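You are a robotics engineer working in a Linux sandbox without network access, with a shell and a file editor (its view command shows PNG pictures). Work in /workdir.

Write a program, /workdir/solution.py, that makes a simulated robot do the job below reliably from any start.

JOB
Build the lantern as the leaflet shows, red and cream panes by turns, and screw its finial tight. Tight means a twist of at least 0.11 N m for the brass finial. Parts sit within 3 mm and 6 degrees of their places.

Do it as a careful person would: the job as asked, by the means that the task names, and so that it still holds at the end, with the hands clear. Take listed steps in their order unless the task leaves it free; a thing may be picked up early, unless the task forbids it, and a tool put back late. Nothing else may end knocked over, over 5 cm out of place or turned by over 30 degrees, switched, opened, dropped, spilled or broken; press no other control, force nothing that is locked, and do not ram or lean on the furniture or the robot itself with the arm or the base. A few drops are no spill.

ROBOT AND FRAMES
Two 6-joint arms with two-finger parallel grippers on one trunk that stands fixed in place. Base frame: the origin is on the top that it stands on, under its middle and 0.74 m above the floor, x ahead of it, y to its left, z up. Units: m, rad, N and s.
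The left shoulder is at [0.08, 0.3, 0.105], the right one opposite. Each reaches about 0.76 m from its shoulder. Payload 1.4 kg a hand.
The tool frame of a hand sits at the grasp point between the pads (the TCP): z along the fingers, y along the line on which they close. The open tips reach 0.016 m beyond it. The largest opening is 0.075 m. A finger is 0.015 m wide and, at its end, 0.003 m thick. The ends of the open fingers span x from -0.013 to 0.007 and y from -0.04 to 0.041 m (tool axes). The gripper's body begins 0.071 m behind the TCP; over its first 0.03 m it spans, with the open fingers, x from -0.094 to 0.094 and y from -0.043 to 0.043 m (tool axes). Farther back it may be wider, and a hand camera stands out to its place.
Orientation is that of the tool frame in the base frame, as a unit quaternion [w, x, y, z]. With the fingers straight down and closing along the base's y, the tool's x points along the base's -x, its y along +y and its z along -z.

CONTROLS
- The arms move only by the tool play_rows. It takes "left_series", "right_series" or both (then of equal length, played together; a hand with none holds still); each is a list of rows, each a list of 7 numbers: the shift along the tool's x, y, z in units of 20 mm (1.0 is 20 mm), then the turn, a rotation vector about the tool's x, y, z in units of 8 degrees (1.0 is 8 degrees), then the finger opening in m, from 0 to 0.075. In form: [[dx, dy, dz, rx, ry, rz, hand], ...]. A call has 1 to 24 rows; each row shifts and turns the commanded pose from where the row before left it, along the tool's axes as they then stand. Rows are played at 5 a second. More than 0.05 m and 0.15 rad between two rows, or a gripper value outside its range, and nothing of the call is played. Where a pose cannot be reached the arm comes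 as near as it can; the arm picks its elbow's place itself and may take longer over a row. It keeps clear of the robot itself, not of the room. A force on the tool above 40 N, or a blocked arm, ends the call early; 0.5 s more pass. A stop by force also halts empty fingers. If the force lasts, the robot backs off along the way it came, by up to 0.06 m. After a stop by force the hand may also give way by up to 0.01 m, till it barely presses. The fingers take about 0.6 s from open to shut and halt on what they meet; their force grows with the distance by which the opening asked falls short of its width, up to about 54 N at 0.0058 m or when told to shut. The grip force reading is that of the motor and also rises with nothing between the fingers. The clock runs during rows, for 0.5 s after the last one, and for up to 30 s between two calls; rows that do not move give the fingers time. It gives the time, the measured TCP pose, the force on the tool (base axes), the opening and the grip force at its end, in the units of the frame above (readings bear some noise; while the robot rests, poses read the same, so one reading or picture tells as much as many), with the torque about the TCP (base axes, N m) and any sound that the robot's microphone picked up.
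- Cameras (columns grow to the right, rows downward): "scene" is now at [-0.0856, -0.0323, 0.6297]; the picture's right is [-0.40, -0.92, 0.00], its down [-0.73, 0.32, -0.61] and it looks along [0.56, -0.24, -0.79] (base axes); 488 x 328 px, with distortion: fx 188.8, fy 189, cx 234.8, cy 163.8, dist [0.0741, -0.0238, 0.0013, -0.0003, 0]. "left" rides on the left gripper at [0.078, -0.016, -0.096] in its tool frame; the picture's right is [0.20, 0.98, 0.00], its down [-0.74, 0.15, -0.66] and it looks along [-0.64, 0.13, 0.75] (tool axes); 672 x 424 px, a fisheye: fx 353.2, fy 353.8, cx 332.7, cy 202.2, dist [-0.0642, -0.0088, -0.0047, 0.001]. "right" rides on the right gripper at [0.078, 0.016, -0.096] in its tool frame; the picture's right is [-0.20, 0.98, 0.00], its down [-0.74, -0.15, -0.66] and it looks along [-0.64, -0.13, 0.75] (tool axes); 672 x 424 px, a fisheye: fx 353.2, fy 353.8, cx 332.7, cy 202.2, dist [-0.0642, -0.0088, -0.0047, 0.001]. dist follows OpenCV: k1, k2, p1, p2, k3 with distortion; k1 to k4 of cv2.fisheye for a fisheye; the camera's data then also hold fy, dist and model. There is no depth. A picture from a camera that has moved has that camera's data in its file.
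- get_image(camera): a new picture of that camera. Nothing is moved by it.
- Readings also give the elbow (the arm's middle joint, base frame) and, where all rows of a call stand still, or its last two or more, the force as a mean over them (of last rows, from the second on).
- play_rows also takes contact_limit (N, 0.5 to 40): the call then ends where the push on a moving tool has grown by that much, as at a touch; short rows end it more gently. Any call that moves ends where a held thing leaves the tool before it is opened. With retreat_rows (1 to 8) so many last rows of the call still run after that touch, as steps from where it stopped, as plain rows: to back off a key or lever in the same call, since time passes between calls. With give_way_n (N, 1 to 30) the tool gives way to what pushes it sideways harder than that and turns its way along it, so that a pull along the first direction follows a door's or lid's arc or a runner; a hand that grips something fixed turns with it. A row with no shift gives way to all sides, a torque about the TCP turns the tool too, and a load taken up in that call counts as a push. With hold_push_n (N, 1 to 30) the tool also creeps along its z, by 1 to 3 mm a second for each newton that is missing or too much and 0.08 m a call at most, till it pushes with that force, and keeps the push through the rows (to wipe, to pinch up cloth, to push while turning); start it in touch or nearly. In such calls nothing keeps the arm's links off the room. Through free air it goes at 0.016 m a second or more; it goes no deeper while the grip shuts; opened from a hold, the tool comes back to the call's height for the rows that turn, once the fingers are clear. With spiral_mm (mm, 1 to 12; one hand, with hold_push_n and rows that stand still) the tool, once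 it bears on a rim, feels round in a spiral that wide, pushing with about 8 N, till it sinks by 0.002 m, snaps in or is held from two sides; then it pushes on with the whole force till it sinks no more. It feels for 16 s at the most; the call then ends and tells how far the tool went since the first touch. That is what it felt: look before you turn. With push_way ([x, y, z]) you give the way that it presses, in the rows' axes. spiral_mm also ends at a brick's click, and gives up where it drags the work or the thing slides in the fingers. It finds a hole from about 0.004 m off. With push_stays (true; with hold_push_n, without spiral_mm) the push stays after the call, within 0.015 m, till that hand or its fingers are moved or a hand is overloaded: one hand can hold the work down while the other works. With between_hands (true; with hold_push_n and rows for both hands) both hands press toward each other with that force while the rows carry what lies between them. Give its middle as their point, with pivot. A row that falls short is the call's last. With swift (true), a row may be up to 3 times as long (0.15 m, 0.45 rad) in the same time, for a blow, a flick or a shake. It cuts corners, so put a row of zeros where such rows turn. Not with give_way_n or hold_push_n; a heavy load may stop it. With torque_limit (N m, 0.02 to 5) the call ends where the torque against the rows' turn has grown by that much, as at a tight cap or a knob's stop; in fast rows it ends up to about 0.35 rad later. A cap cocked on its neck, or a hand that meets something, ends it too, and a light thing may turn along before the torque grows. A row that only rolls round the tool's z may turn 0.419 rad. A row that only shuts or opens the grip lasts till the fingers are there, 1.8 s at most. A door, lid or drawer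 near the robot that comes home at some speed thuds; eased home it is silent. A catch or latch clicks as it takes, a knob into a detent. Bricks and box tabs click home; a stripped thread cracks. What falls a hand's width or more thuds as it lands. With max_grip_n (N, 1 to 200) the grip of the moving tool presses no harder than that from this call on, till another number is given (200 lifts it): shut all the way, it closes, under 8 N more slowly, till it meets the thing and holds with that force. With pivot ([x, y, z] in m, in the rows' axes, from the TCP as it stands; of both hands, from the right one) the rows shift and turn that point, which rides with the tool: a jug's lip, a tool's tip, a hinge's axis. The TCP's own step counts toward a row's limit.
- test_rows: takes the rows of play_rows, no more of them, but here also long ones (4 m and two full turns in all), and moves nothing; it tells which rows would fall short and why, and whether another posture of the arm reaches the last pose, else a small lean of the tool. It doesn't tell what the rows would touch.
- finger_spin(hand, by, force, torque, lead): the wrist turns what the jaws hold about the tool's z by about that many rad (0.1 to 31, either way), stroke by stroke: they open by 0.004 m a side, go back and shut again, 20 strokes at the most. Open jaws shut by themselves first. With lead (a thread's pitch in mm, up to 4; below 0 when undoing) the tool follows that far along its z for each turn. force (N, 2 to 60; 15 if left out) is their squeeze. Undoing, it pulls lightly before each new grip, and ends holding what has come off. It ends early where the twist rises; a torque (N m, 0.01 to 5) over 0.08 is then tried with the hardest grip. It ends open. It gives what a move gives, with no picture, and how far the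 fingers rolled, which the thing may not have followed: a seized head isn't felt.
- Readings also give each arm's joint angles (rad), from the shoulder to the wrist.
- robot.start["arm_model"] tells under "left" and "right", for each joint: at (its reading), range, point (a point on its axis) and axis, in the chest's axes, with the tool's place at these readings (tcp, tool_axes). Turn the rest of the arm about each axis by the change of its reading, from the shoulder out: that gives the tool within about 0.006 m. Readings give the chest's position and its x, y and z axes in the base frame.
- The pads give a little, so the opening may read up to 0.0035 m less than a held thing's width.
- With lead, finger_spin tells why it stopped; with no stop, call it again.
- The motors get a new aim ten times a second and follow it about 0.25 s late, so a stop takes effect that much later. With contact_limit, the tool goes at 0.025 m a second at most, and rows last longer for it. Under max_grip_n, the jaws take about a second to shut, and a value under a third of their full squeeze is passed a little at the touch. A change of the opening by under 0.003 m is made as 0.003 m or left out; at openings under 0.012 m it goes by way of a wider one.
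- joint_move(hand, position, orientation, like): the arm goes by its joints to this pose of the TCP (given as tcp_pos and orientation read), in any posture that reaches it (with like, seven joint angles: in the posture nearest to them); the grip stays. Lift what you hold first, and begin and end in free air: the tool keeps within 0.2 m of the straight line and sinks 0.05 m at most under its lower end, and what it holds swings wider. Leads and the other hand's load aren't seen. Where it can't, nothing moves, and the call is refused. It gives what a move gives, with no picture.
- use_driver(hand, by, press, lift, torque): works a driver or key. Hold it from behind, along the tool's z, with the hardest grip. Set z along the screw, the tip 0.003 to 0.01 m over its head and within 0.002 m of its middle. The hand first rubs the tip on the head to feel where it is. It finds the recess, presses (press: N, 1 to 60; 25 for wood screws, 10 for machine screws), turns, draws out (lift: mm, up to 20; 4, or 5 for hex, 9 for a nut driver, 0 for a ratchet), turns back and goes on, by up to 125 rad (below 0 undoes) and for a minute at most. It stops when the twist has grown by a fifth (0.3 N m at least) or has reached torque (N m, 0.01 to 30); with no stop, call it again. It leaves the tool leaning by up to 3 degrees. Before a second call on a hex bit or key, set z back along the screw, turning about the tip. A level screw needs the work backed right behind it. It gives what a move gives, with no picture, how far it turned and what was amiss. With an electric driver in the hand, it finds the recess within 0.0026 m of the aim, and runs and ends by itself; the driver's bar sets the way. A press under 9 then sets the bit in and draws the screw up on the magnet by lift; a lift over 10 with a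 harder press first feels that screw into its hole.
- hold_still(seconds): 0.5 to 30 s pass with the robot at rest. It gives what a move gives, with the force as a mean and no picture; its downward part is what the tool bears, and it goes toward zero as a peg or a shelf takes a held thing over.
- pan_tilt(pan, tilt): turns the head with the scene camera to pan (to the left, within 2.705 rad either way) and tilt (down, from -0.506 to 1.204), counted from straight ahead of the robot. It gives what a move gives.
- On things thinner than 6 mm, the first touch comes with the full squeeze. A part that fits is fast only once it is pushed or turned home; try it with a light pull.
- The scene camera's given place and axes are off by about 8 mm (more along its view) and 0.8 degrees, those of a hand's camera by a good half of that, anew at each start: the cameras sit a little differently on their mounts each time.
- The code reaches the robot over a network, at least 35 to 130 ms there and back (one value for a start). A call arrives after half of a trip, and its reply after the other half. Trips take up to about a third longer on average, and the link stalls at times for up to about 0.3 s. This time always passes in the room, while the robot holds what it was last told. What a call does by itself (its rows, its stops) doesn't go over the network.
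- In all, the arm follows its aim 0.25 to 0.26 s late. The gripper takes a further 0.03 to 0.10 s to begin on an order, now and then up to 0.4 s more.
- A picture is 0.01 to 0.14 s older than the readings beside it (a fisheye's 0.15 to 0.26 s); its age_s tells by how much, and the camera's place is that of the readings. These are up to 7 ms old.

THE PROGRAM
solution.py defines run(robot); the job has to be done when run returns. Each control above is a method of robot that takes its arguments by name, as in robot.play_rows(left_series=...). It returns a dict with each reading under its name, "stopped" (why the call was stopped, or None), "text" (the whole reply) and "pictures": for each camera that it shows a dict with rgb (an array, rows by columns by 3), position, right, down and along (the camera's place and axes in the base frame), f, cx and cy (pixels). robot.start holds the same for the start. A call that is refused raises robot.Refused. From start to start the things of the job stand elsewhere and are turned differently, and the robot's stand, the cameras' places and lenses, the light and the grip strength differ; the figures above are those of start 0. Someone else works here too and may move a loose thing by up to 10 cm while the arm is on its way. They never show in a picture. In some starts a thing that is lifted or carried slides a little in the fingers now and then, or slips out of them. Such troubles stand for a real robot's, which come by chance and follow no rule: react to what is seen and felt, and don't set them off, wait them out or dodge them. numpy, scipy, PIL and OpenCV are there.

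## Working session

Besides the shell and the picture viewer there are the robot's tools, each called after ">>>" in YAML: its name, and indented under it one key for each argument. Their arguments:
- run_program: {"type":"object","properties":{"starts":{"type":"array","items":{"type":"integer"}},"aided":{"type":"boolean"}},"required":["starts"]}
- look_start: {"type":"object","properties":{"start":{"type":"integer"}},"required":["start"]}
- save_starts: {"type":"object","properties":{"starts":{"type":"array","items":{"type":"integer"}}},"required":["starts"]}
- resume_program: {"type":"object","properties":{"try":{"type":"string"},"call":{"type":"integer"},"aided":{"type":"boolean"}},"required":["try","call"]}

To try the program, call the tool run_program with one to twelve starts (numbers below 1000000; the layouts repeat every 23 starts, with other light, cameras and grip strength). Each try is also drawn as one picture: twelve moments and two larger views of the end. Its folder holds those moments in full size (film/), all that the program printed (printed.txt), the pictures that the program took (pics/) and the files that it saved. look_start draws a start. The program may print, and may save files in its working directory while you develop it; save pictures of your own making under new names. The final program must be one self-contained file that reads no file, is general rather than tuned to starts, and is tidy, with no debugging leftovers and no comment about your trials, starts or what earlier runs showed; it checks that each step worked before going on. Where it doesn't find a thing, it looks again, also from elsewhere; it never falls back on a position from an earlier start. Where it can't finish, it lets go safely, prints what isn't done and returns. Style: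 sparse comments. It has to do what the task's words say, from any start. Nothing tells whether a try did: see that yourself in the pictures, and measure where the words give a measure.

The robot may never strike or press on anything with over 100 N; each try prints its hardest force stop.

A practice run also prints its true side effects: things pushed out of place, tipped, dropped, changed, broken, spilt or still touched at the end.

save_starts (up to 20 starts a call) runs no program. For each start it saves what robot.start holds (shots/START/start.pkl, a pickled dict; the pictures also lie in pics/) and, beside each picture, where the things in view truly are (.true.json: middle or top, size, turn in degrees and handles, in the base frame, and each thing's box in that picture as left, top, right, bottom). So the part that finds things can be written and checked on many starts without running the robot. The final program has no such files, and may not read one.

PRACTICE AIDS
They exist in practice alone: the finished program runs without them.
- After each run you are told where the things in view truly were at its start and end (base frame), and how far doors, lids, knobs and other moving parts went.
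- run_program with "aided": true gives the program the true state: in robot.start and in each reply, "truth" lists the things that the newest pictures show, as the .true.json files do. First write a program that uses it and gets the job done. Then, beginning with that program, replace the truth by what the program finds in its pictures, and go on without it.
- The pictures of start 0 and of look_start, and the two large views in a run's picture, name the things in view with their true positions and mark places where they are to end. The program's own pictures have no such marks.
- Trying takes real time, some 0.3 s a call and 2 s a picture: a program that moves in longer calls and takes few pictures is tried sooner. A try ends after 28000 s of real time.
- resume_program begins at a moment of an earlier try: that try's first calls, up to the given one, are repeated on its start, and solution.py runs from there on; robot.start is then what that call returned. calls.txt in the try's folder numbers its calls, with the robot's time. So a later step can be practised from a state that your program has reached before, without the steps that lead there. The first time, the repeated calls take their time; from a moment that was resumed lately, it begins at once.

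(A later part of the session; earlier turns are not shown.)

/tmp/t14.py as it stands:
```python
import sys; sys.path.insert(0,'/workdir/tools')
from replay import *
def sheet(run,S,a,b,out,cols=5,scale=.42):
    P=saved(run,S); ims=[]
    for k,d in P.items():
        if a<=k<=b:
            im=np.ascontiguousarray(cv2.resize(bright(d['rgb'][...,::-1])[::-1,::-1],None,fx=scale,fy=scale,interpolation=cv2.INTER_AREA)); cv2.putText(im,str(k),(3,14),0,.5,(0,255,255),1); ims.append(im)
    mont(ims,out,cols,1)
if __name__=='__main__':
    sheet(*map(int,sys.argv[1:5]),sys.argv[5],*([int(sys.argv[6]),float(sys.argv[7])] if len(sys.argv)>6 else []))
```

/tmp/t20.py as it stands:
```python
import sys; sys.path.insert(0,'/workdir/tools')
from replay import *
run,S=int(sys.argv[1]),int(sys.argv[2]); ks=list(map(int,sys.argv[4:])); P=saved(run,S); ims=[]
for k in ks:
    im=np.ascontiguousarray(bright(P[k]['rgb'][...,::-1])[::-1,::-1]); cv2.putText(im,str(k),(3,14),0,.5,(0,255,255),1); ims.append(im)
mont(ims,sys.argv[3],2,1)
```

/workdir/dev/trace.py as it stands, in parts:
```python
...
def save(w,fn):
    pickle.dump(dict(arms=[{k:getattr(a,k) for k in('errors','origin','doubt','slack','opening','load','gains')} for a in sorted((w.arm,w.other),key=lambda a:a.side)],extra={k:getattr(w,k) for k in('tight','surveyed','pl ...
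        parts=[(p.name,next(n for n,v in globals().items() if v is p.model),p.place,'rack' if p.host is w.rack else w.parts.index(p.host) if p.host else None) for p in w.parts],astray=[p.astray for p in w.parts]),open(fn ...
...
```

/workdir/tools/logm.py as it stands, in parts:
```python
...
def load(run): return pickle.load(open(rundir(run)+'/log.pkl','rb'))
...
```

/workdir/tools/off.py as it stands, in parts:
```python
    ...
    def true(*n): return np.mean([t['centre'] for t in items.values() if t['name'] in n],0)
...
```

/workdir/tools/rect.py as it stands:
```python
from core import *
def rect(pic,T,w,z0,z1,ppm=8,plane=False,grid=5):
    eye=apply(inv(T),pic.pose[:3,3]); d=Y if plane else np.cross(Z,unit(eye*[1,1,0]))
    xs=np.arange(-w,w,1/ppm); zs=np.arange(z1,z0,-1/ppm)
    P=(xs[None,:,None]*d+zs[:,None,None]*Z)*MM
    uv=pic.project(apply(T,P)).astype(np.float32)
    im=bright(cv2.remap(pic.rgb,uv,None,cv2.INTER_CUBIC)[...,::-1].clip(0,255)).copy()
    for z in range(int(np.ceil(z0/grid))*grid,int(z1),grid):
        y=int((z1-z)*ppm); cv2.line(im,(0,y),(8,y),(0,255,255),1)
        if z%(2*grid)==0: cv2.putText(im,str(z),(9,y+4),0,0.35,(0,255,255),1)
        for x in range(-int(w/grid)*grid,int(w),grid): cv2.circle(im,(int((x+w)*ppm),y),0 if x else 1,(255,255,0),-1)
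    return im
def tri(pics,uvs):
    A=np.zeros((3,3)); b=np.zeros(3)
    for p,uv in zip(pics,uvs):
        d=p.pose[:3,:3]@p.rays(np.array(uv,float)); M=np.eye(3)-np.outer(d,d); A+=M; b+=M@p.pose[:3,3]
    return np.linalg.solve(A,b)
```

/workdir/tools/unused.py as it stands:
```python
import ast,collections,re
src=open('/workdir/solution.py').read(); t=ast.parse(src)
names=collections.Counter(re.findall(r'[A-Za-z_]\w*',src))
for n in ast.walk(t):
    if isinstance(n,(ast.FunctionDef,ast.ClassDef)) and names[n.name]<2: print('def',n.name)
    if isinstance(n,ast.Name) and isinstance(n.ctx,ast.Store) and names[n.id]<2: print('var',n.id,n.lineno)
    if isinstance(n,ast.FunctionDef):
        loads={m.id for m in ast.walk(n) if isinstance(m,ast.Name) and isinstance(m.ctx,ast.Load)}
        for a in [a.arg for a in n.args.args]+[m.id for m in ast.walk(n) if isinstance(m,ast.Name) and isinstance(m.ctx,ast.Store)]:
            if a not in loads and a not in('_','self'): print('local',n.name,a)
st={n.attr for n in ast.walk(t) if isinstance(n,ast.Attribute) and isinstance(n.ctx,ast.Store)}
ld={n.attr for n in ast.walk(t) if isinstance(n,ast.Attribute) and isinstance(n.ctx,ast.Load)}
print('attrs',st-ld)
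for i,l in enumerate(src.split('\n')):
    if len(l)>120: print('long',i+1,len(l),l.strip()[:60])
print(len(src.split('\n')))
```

View /tmp/v1.png

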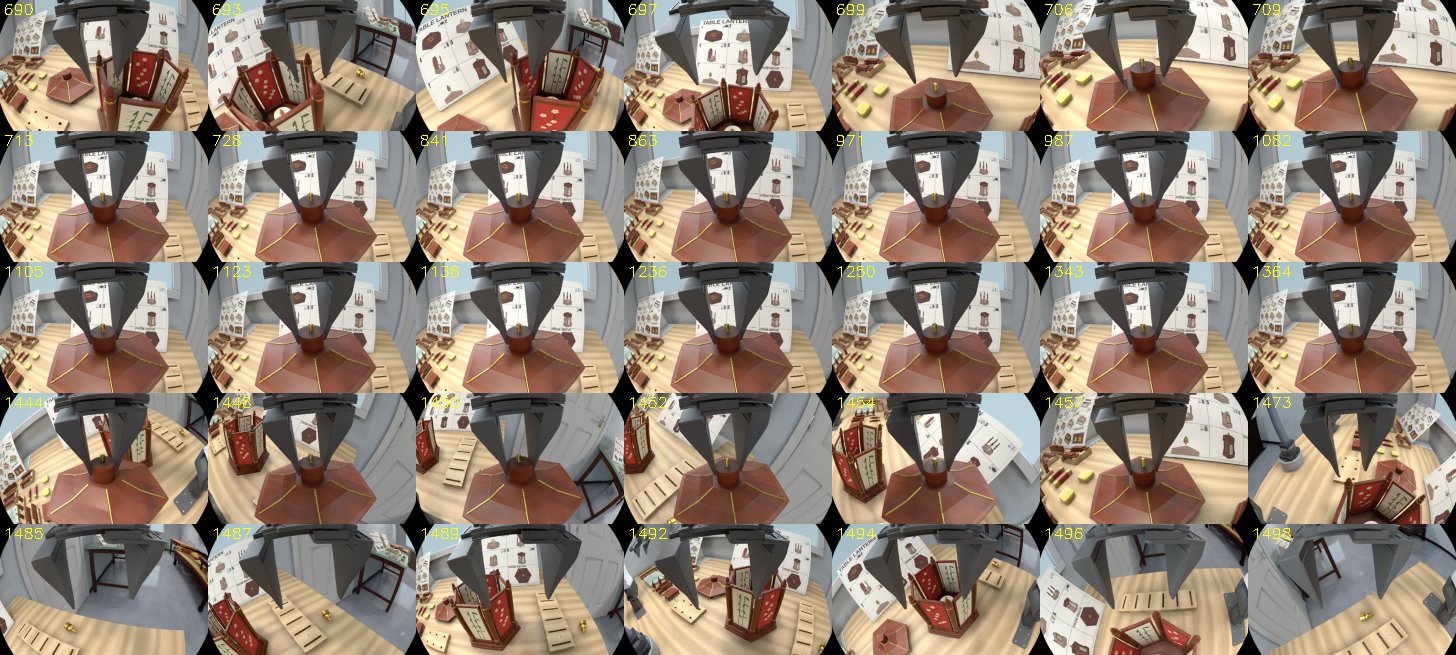

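```bash
cd /workdir; python3 /tmp/t14.py 78 136 1501 1940 /tmp/v1.png 9 .26; python3 /tmp/t20.py 78 136 /tmp/v2.png 684 697 1489 1494
```

```text
(no output)
```

View /tmp/v1.png

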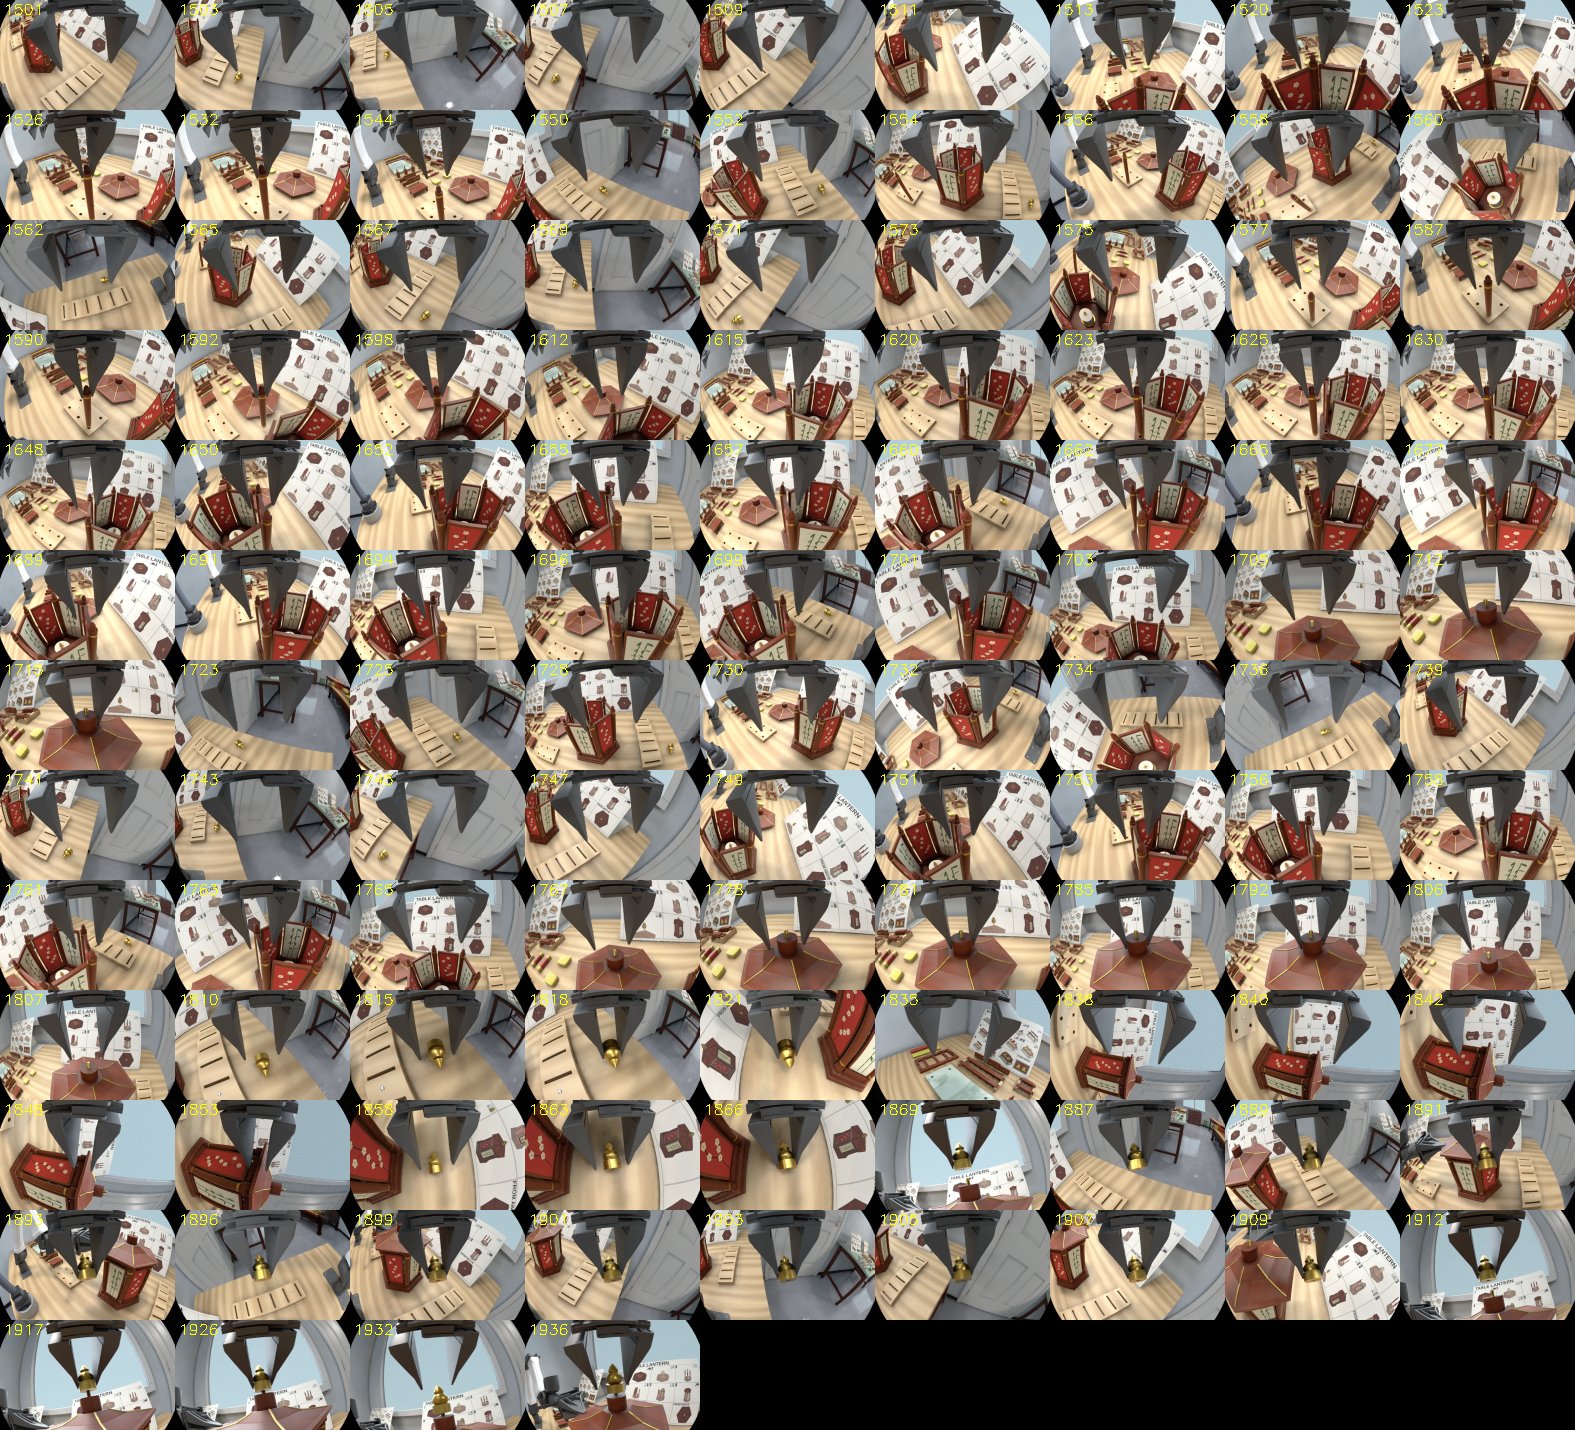

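View /tmp/v2.png

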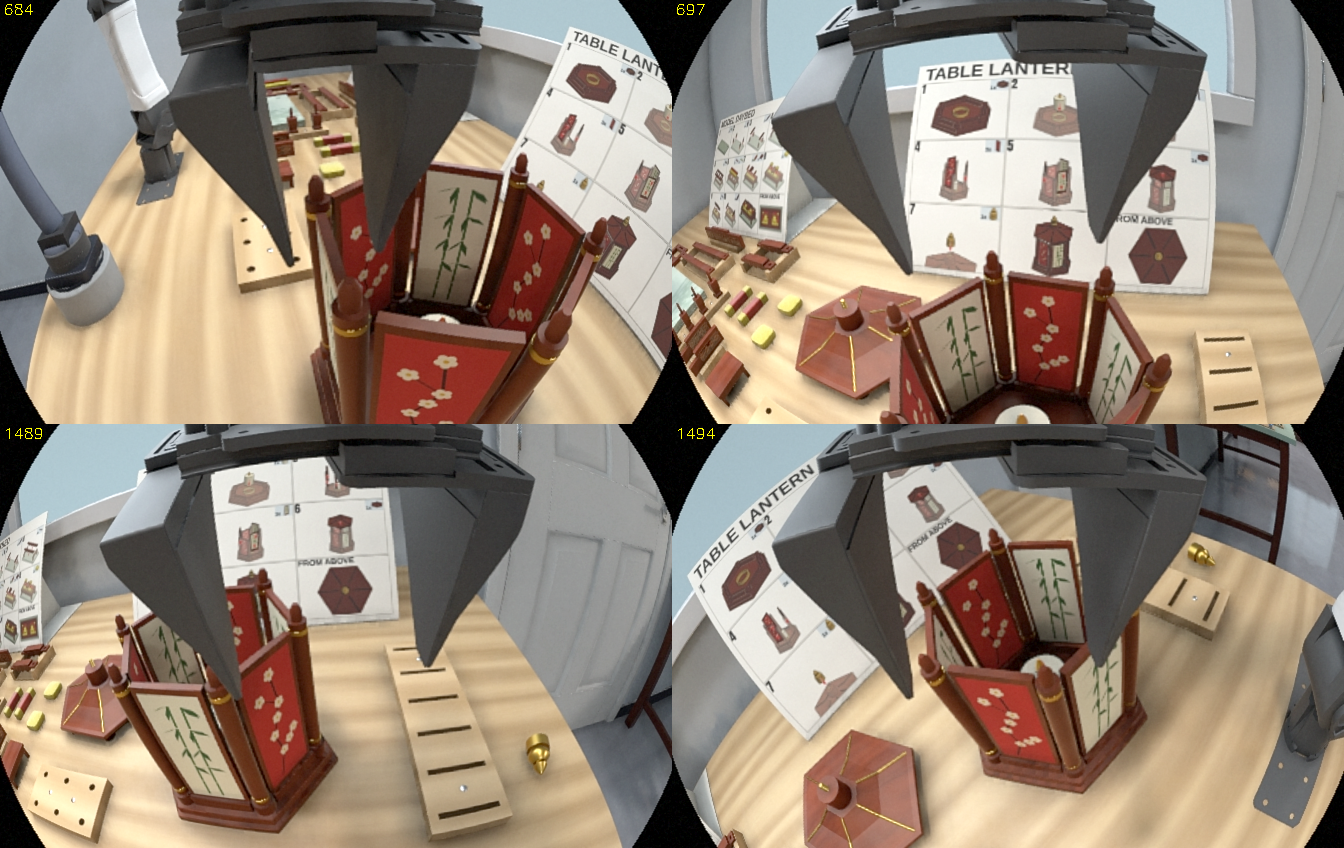

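```bash
cd /workdir; ls; diff -r src src_076; cat tools/build.sh; cat src_076/[a-z]_*.py | cmp - solution.py && echo same
```

```text
__pycache__
dev
pics
runs
shots
solution.py
src
src_040
src_041
src_043
src_047
src_050
src_052
src_056
src_058
src_059
src_060
src_063
src_073
src_076
start0
tools
view
diff -r src/i_build.py src_076/i_build.py
346,349c346,347
<             # The hand has to keep from under the eave, and the left arm will reach for the roof from its side.
<             offs = [(t - self.base.pose)[:2, 3] for _, t in spots]
<             return [(cost + 200 * max(0.0, 0.2 - length(off)) + 60 * max(0.0, off[1]), t)
<                     for (cost, t), off in zip(spots, offs)]
---
>             # The left arm will reach for the roof from its side.
>             return [(cost + 60 * max(0.0, t[1, 3] - self.base.pose[1, 3]), t) for cost, t in spots]
#!/bin/bash
cd /workdir
if [ -z "$1" ]; then cat src/[a-z]_*.py > solution.py; else cat src/[a-y]_*.py dev/hooks.py "${@/#/dev/}" > solution.py; fi
python3 -m py_compile solution.py
same
```

```bash
cd /workdir; ls runs | tail -20; for s in 157 149 213; do echo == $s; cat runs/078_start$s/printed.txt; done; cat /tmp/t14.py /tmp/t20.py
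```

```text
071_start94
072_start94
073_start108
073_start53
073_start54
073_start61
073_start72
073_start93
074_start54
075_start54
078_start106
078_start115
078_start117
078_start124
078_start125
078_start136
078_start149
078_start156
078_start157
078_start213
== 157
Setback: the post is not where it was.
The lantern is built and its finial is tight.
== 149
Setback: the roof is not where it was.
The lantern is built and its finial is tight.
== 213
Setback: something is in the hand's way.
The lantern is built and its finial is tight.
import sys; sys.path.insert(0,'/workdir/tools')
from replay import *
def sheet(run,S,a,b,out,cols=5,scale=.42):
    P=saved(run,S); ims=[]
    for k,d in P.items():
        if a<=k<=b:
            im=np.ascontiguousarray(cv2.resize(bright(d['rgb'][...,::-1])[::-1,::-1],None,fx=scale,fy=scale,interpolation=cv2.INTER_AREA)); cv2.putText(im,str(k),(3,14),0,.5,(0,255,255),1); ims.append(im)
    mont(ims,out,cols,1)
if __name__=='__main__':
    sheet(*map(int,sys.argv[1:5]),sys.argv[5],*([int(sys.argv[6]),float(sys.argv[7])] if len(sys.argv)>6 else []))
import sys; sys.path.insert(0,'/workdir/tools')
from replay import *
run,S=int(sys.argv[1]),int(sys.argv[2]); ks=list(map(int,sys.argv[4:])); P=saved(run,S); ims=[]
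for k in ks:
    im=np.ascontiguousarray(bright(P[k]['rgb'][...,::-1])[::-1,::-1]); cv2.putText(im,str(k),(3,14),0,.5,(0,255,255),1); ims.append(im)
mont(ims,sys.argv[3],2,1)
```

```bash
cd /workdir; for s in 157 149 213; do echo == $s; ls runs/078_start$s | head; wc -l runs/078_start$s/calls.txt; grep -n -i "left the tool\|leaves\|thud\|slid\|sound" runs/078_start$s/calls.txt | head; done; head -20 runs/078_start157/calls.txt; grep -n "is not where it was" -B25 -A8 src/*.py | head -120
```

```text
== 157
calls.txt
film
film.png
pics
printed.txt
solution.py
1227 runs/078_start157/calls.txt
== 149
calls.txt
film
film.png
pics
printed.txt
solution.py
1093 runs/078_start149/calls.txt
== 213
calls.txt
film
film.png
pics
printed.txt
solution.py
1033 runs/078_start213/calls.txt
1 0.8 s joint_move
2 2.6 s play_rows
3 4.6 s play_rows
4 5.3 s joint_move
5 9.5 s play_rows
6 10.7 s play_rows
7 12.6 s play_rows
8 12.7 s get_image
9 14.9 s play_rows
10 14.9 s get_image
11 17.1 s play_rows
12 17.1 s get_image
13 19.3 s play_rows
14 19.4 s get_image
15 22.8 s play_rows
16 22.8 s get_image
17 25.0 s play_rows
18 25.0 s get_image
19 27.2 s play_rows
20 27.2 s get_image
src/g_work.py-1-
src/g_work.py-2-
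src/g_work.py-3-# ---------------------------------------------------------------- the workplace
src/g_work.py-4-
src/g_work.py-5-class Part:
src/g_work.py-6-    """A loose part with its pose, or one that sits on a host."""
src/g_work.py-7-
src/g_work.py-8-    def __init__(self, name, model, t=None, host=None):
src/g_work.py-9-        self.name, self.model = name, model
src/g_work.py-10-        self.leave(t, host)
src/g_work.py-11-
src/g_work.py-12-    def leave(self, t, host=None):
src/g_work.py-13-        self.place, self.host, self.astray = t, host, False
src/g_work.py-14-
src/g_work.py-15-    @property
src/g_work.py-16-    def pose(self):
src/g_work.py-17-        return placed(self.place, self.host)
src/g_work.py-18-
src/g_work.py-19-    def solids(self):
src/g_work.py-20-        return [moved_solid(s, self.pose) for s in self.model.solids]
src/g_work.py-21-
src/g_work.py-22-
src/g_work.py-23-class Lost(Trouble):
src/g_work.py:24:    """A part is not where it was."""
src/g_work.py-25-
src/g_work.py-26-    def __init__(self, part):
src/g_work.py:27:        super().__init__(f"the {part.name} is not where it was")
src/g_work.py-28-        part.astray = True
src/g_work.py-29-
src/g_work.py-30-
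src/g_work.py-31-def placed(t, host):
src/g_work.py-32-    return t if host is None else host.pose @ t
src/g_work.py-33-
src/g_work.py-34-
src/g_work.py-35-def level(t):
```

View /workdir/runs/078_start157/film.png

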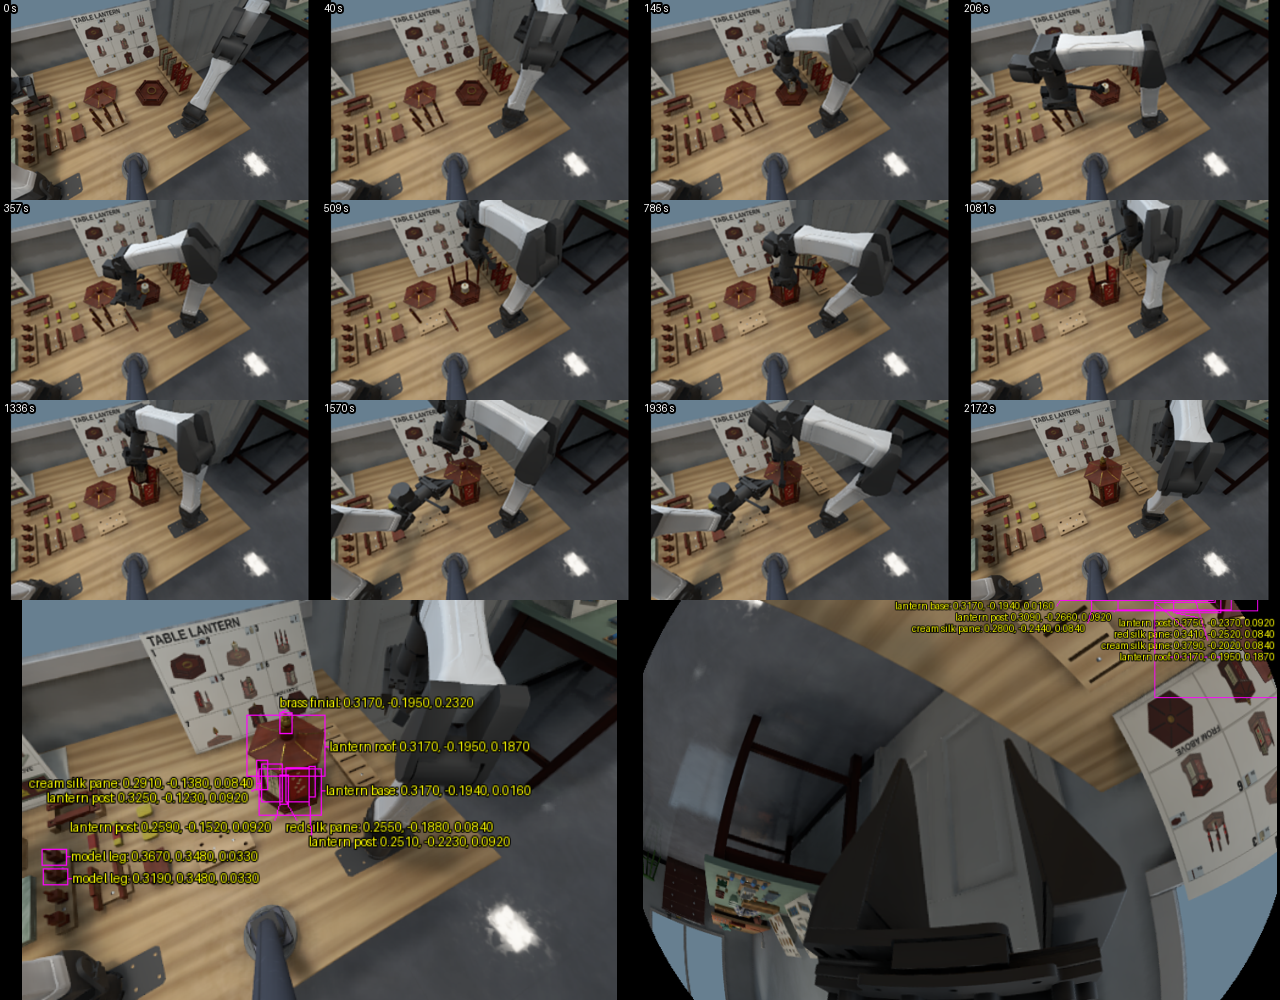

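>>> save_starts:
  starts: [179,202,225,248,271,294]

```text
start 179: the simulator could not run this start; take another
shots/202: start.pkl, pics/000_scene.true.json, pics/000_right.true.json, pics/000_left.true.json
shots/225: start.pkl, pics/000_scene.true.json, pics/000_right.true.json, pics/000_left.true.json
start 248: the simulator could not run this start; take another
start 271: the simulator could not run this start; take another
shots/294: start.pkl, pics/000_scene.true.json, pics/000_right.true.json, pics/000_left.true.json
```

```bash
cd /workdir; awk '$2>195 && $2<400' runs/078_start157/calls.txt | grep -c .; awk '$2>195 && $2<400 {print $1,$2,$4}' runs/078_start157/calls.txt | grep get_image | tr '\n' ';'; echo; ls runs/078_start157/pics | grep png | sed -n 1,140p | tr '\n' ' '; for s in 156 202 225 294; do python3 - <<E
import json,glob
try:
    d=json.load(open('shots/$s/pics/000_scene.true.json'))
    d=d if isinstance(d,list) else d.get('things',d)
    print($s,[ (x['name'],x.get('middle') or x.get('top')) for x in d if 'lantern base' in x['name'] or 'finial' in x['name'] or 'roof' in x['name']])
except Exception as e: print($s,e)
E
done
```

```text
100
108 198.2 get_image;112 206.5 get_image;117 210.6 get_image;120 215.5 get_image;123 226.8 get_image;131 232.9 get_image;144 247.1 get_image;146 253.4 get_image;151 257.7 get_image;154 262.8 get_image;161 280.5 get_image;163 283.4 get_image;165 286.3 get_image;167 289.3 get_image;169 293.5 get_image;171 296.1 get_image;173 299.2 get_image;176 306.0 get_image;178 308.6 get_image;180 311.5 get_image;182 314.3 get_image;184 317.5 get_image;186 321.8 get_image;188 357.0 get_image;190 362.5 get_image;193 369.1 get_image;195 374.5 get_image;198 386.6 get_image;202 390.2 get_image;205 395.4 get_image;
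000_left.png 000_right.png 000_scene.png 010_right.png 012_right.png 015_right.png 017_right.png 020_right.png 022_right.png 024_right.png 027_right.png 029_right.png 031_right.png 034_right.png 036_right.png 038_right.png 041_right.png 044_right.png 046_right.png 049_right.png 051_right.png 055_right.png 061_right.png 065_right.png 069_right.png 076_right.png 097_right.png 099_right.png 1017_right.png 1022_right.png 1026_right.png 1065_right.png 106_right.png 1099_right.png 109_right.png 112_right.png 1137_right.png 1179_right.png 1214_right.png 1256_right.png 1267_right.png 127_right.png 1286_right.png 132_right.png 137_right.png 140_right.png 144_right.png 152_right.png 166_right.png 169_right.png 174_right.png 177_right.png 185_right.png 187_right.png 190_right.png 192_right.png 194_right.png 196_right.png 198_right.png 202_right.png 204_right.png 206_right.png 208_right.png 210_right.png 213_right.png 216_right.png 218_right.png 221_right.png 223_right.png 227_right.png 231_right.png 234_right.png 238_right.png 245_right.png 261_right.png 263_right.png 268_right.png 271_right.png 275_right.png 280_right.png 296_right.png 299_right.png 308_right.png 311_right.png 315_right.png 328_right.png 346_right.png 349_right.png 358_right.png 361_right.png 364_right.png 378_right.png 393_right.png 397_right.png 402_right.png 409_right.png 414_right.png 422_right.png 435_right.png 438_right.png 446_right.png 449_right.png 452_right.png 457_right.png 480_right.png 483_right.png 491_right.png 498_right.png 505_right.png 535_right.png 538_right.png 545_right.png 552_right.png 569_right.png 575_right.png 578_right.png 583_right.png 599_right.png 602_right.png 609_right.png 616_right.png 632_right.png 639_right.png 644_right.png 654_right.png 676_right.png 679_right.png 685_right.png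 690_right.png 695_right.png 713_right.png 715_right.png 724_right.png 730_right.png 736_right.png 755_right.png 758_right.png 763_right.png 769_right.png 777_right.png 156 [('lantern base', None), ('lantern roof', None), ('brass finial', None)]
202 [('lantern base', None), ('lantern roof', None)]
225 [('lantern base', None), ('lantern roof', None)]
294 [('lantern base', None), ('lantern roof', None)]
```

```bash
cd /workdir; python3 /tmp/t14.py 78 157 125 240 /tmp/v1.png 5 .4; head -c 600 shots/202/pics/000_scene.true.json; python3 - <<E
from PIL import Image
ims=[Image.open(f'/workdir/shots/{s}/pics/000_scene.png') for s in (156,202,225,294)]
w,h=ims[0].size
o=Image.new('RGB',(2*w,2*h))
for i,m in enumerate(ims): o.paste(m,((i%2)*w,(i//2)*h))
o.save('/tmp/v2.png')
E
```

```text
{"time_s": 0.0, "things": [{"name": "lantern base", "centre": [0.408, -0.223, 0.016], "size": [0.184, 0.159, 0.031], "yaw": 122.0, "tilt": 0, "foot_top_z": [0.0, 0.031], "box": [187, 155, 237, 193]}, {"name": "electric candle", "centre": [0.171, -0.154, 0.033], "size": [0.038, 0.038, 0.066], "yaw": -121.0, "tilt": 0, "foot_top_z": [0.0, 0.066], "box": [218, 226, 232, 245]}, {"name": "lantern post", "centre": [0.207, 0.069, 0.075], "size": [0.013, 0.013, 0.146], "yaw": -90.0, "tilt": 0, "foot_top_z": [0.002, 0.148], "box": [124, 244, 146, 268]}, {"name": "red silk pane", "centre": [0.227, -0.38
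```

View /tmp/v1.png

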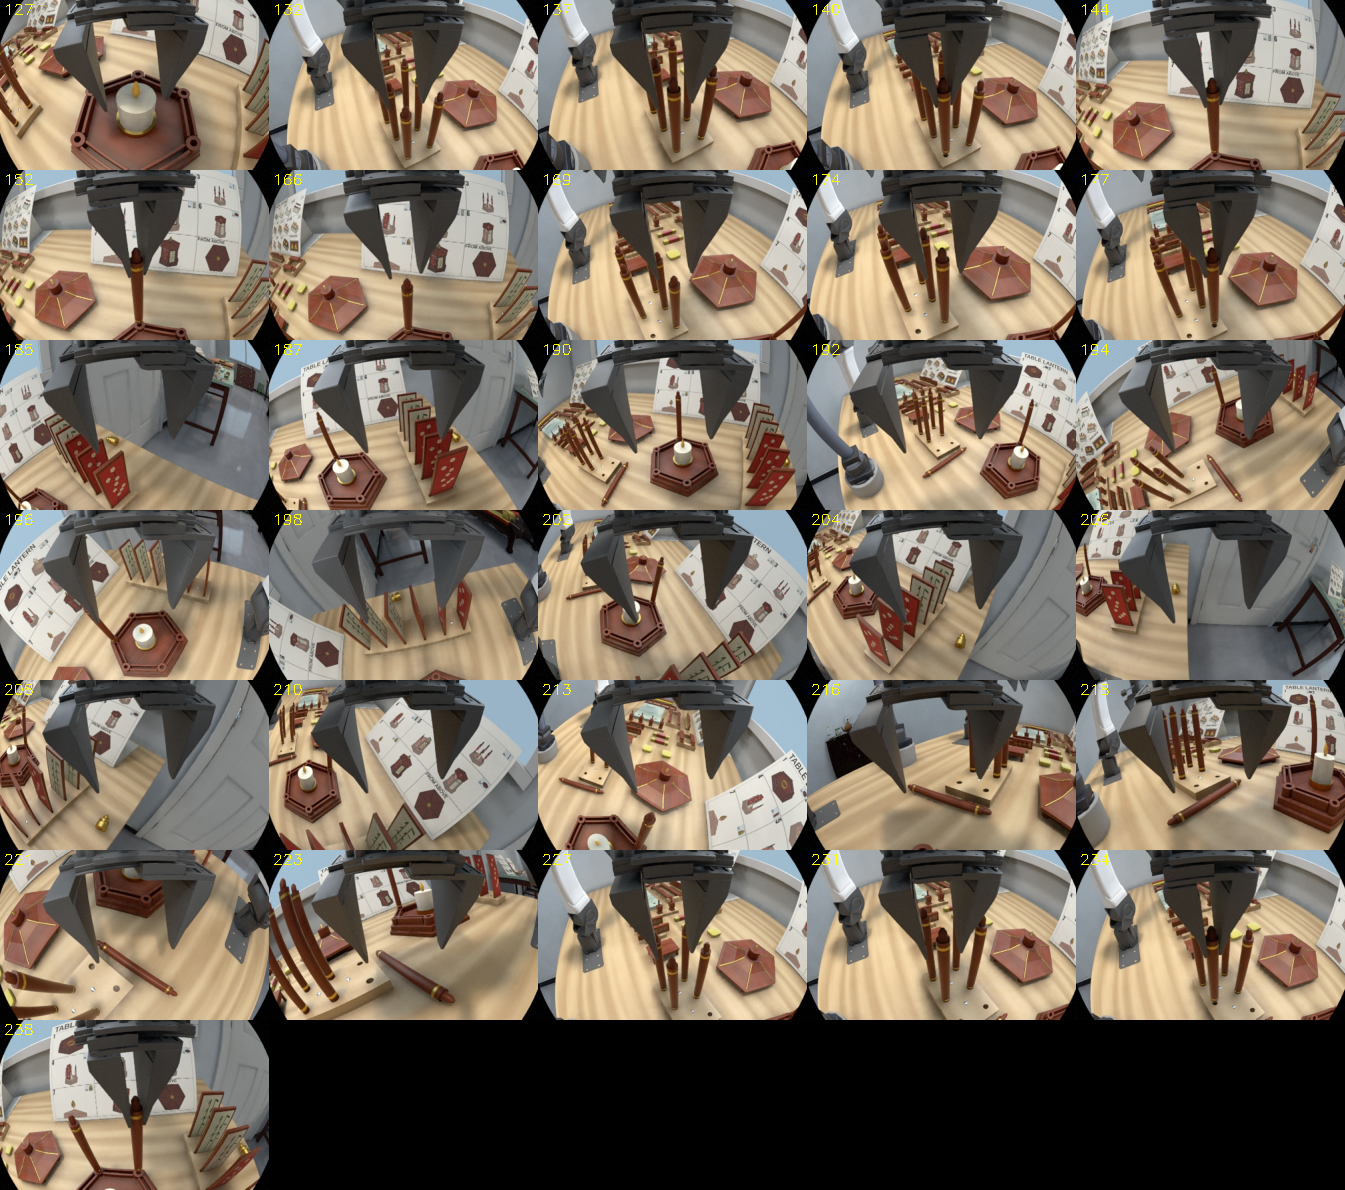

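View /tmp/v2.png

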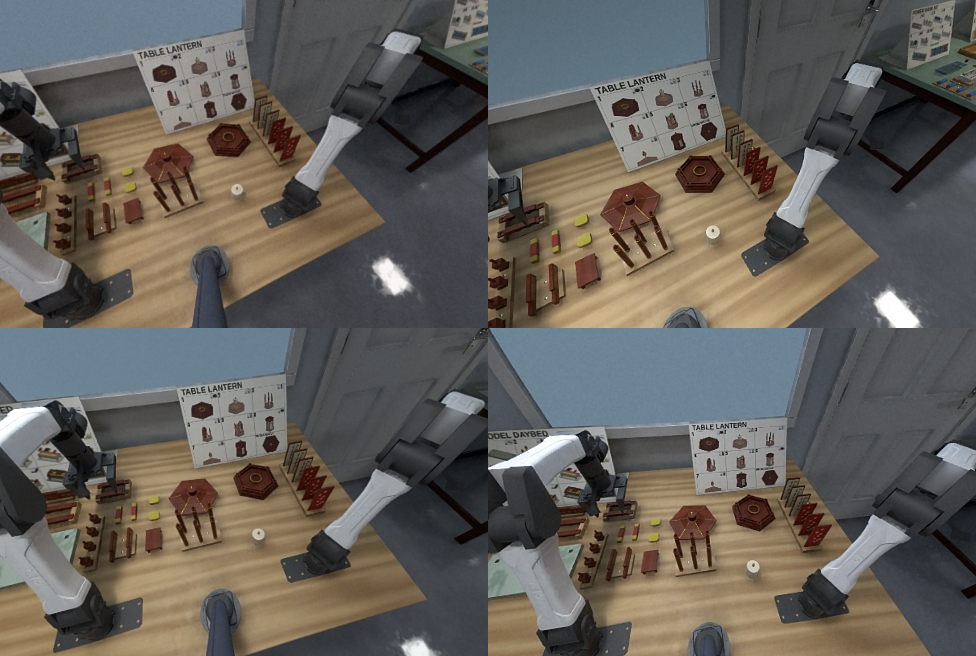

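```bash
cd /workdir; tools/build.sh; cp -r src src_079; cd tools; python3 unused.py; cd ..; awk 'length>120' solution.py | wc -l; grep -n "open(\|pickle\|truth\|imwrite" solution.py | head; ls runs | sed 's/.*start//' | sort -nu | tr '\n' ' '
```

```text
def run
attrs set()
2903
0
0 2 3 5 7 8 11 14 15 16 17 24 27 34 38 46 48 49 50 51 53 54 55 61 64 65 66 68 71 72 73 79 82 89 93 94 96 104 106 108 112 115 117 124 125 136 149 156 157 213 
```

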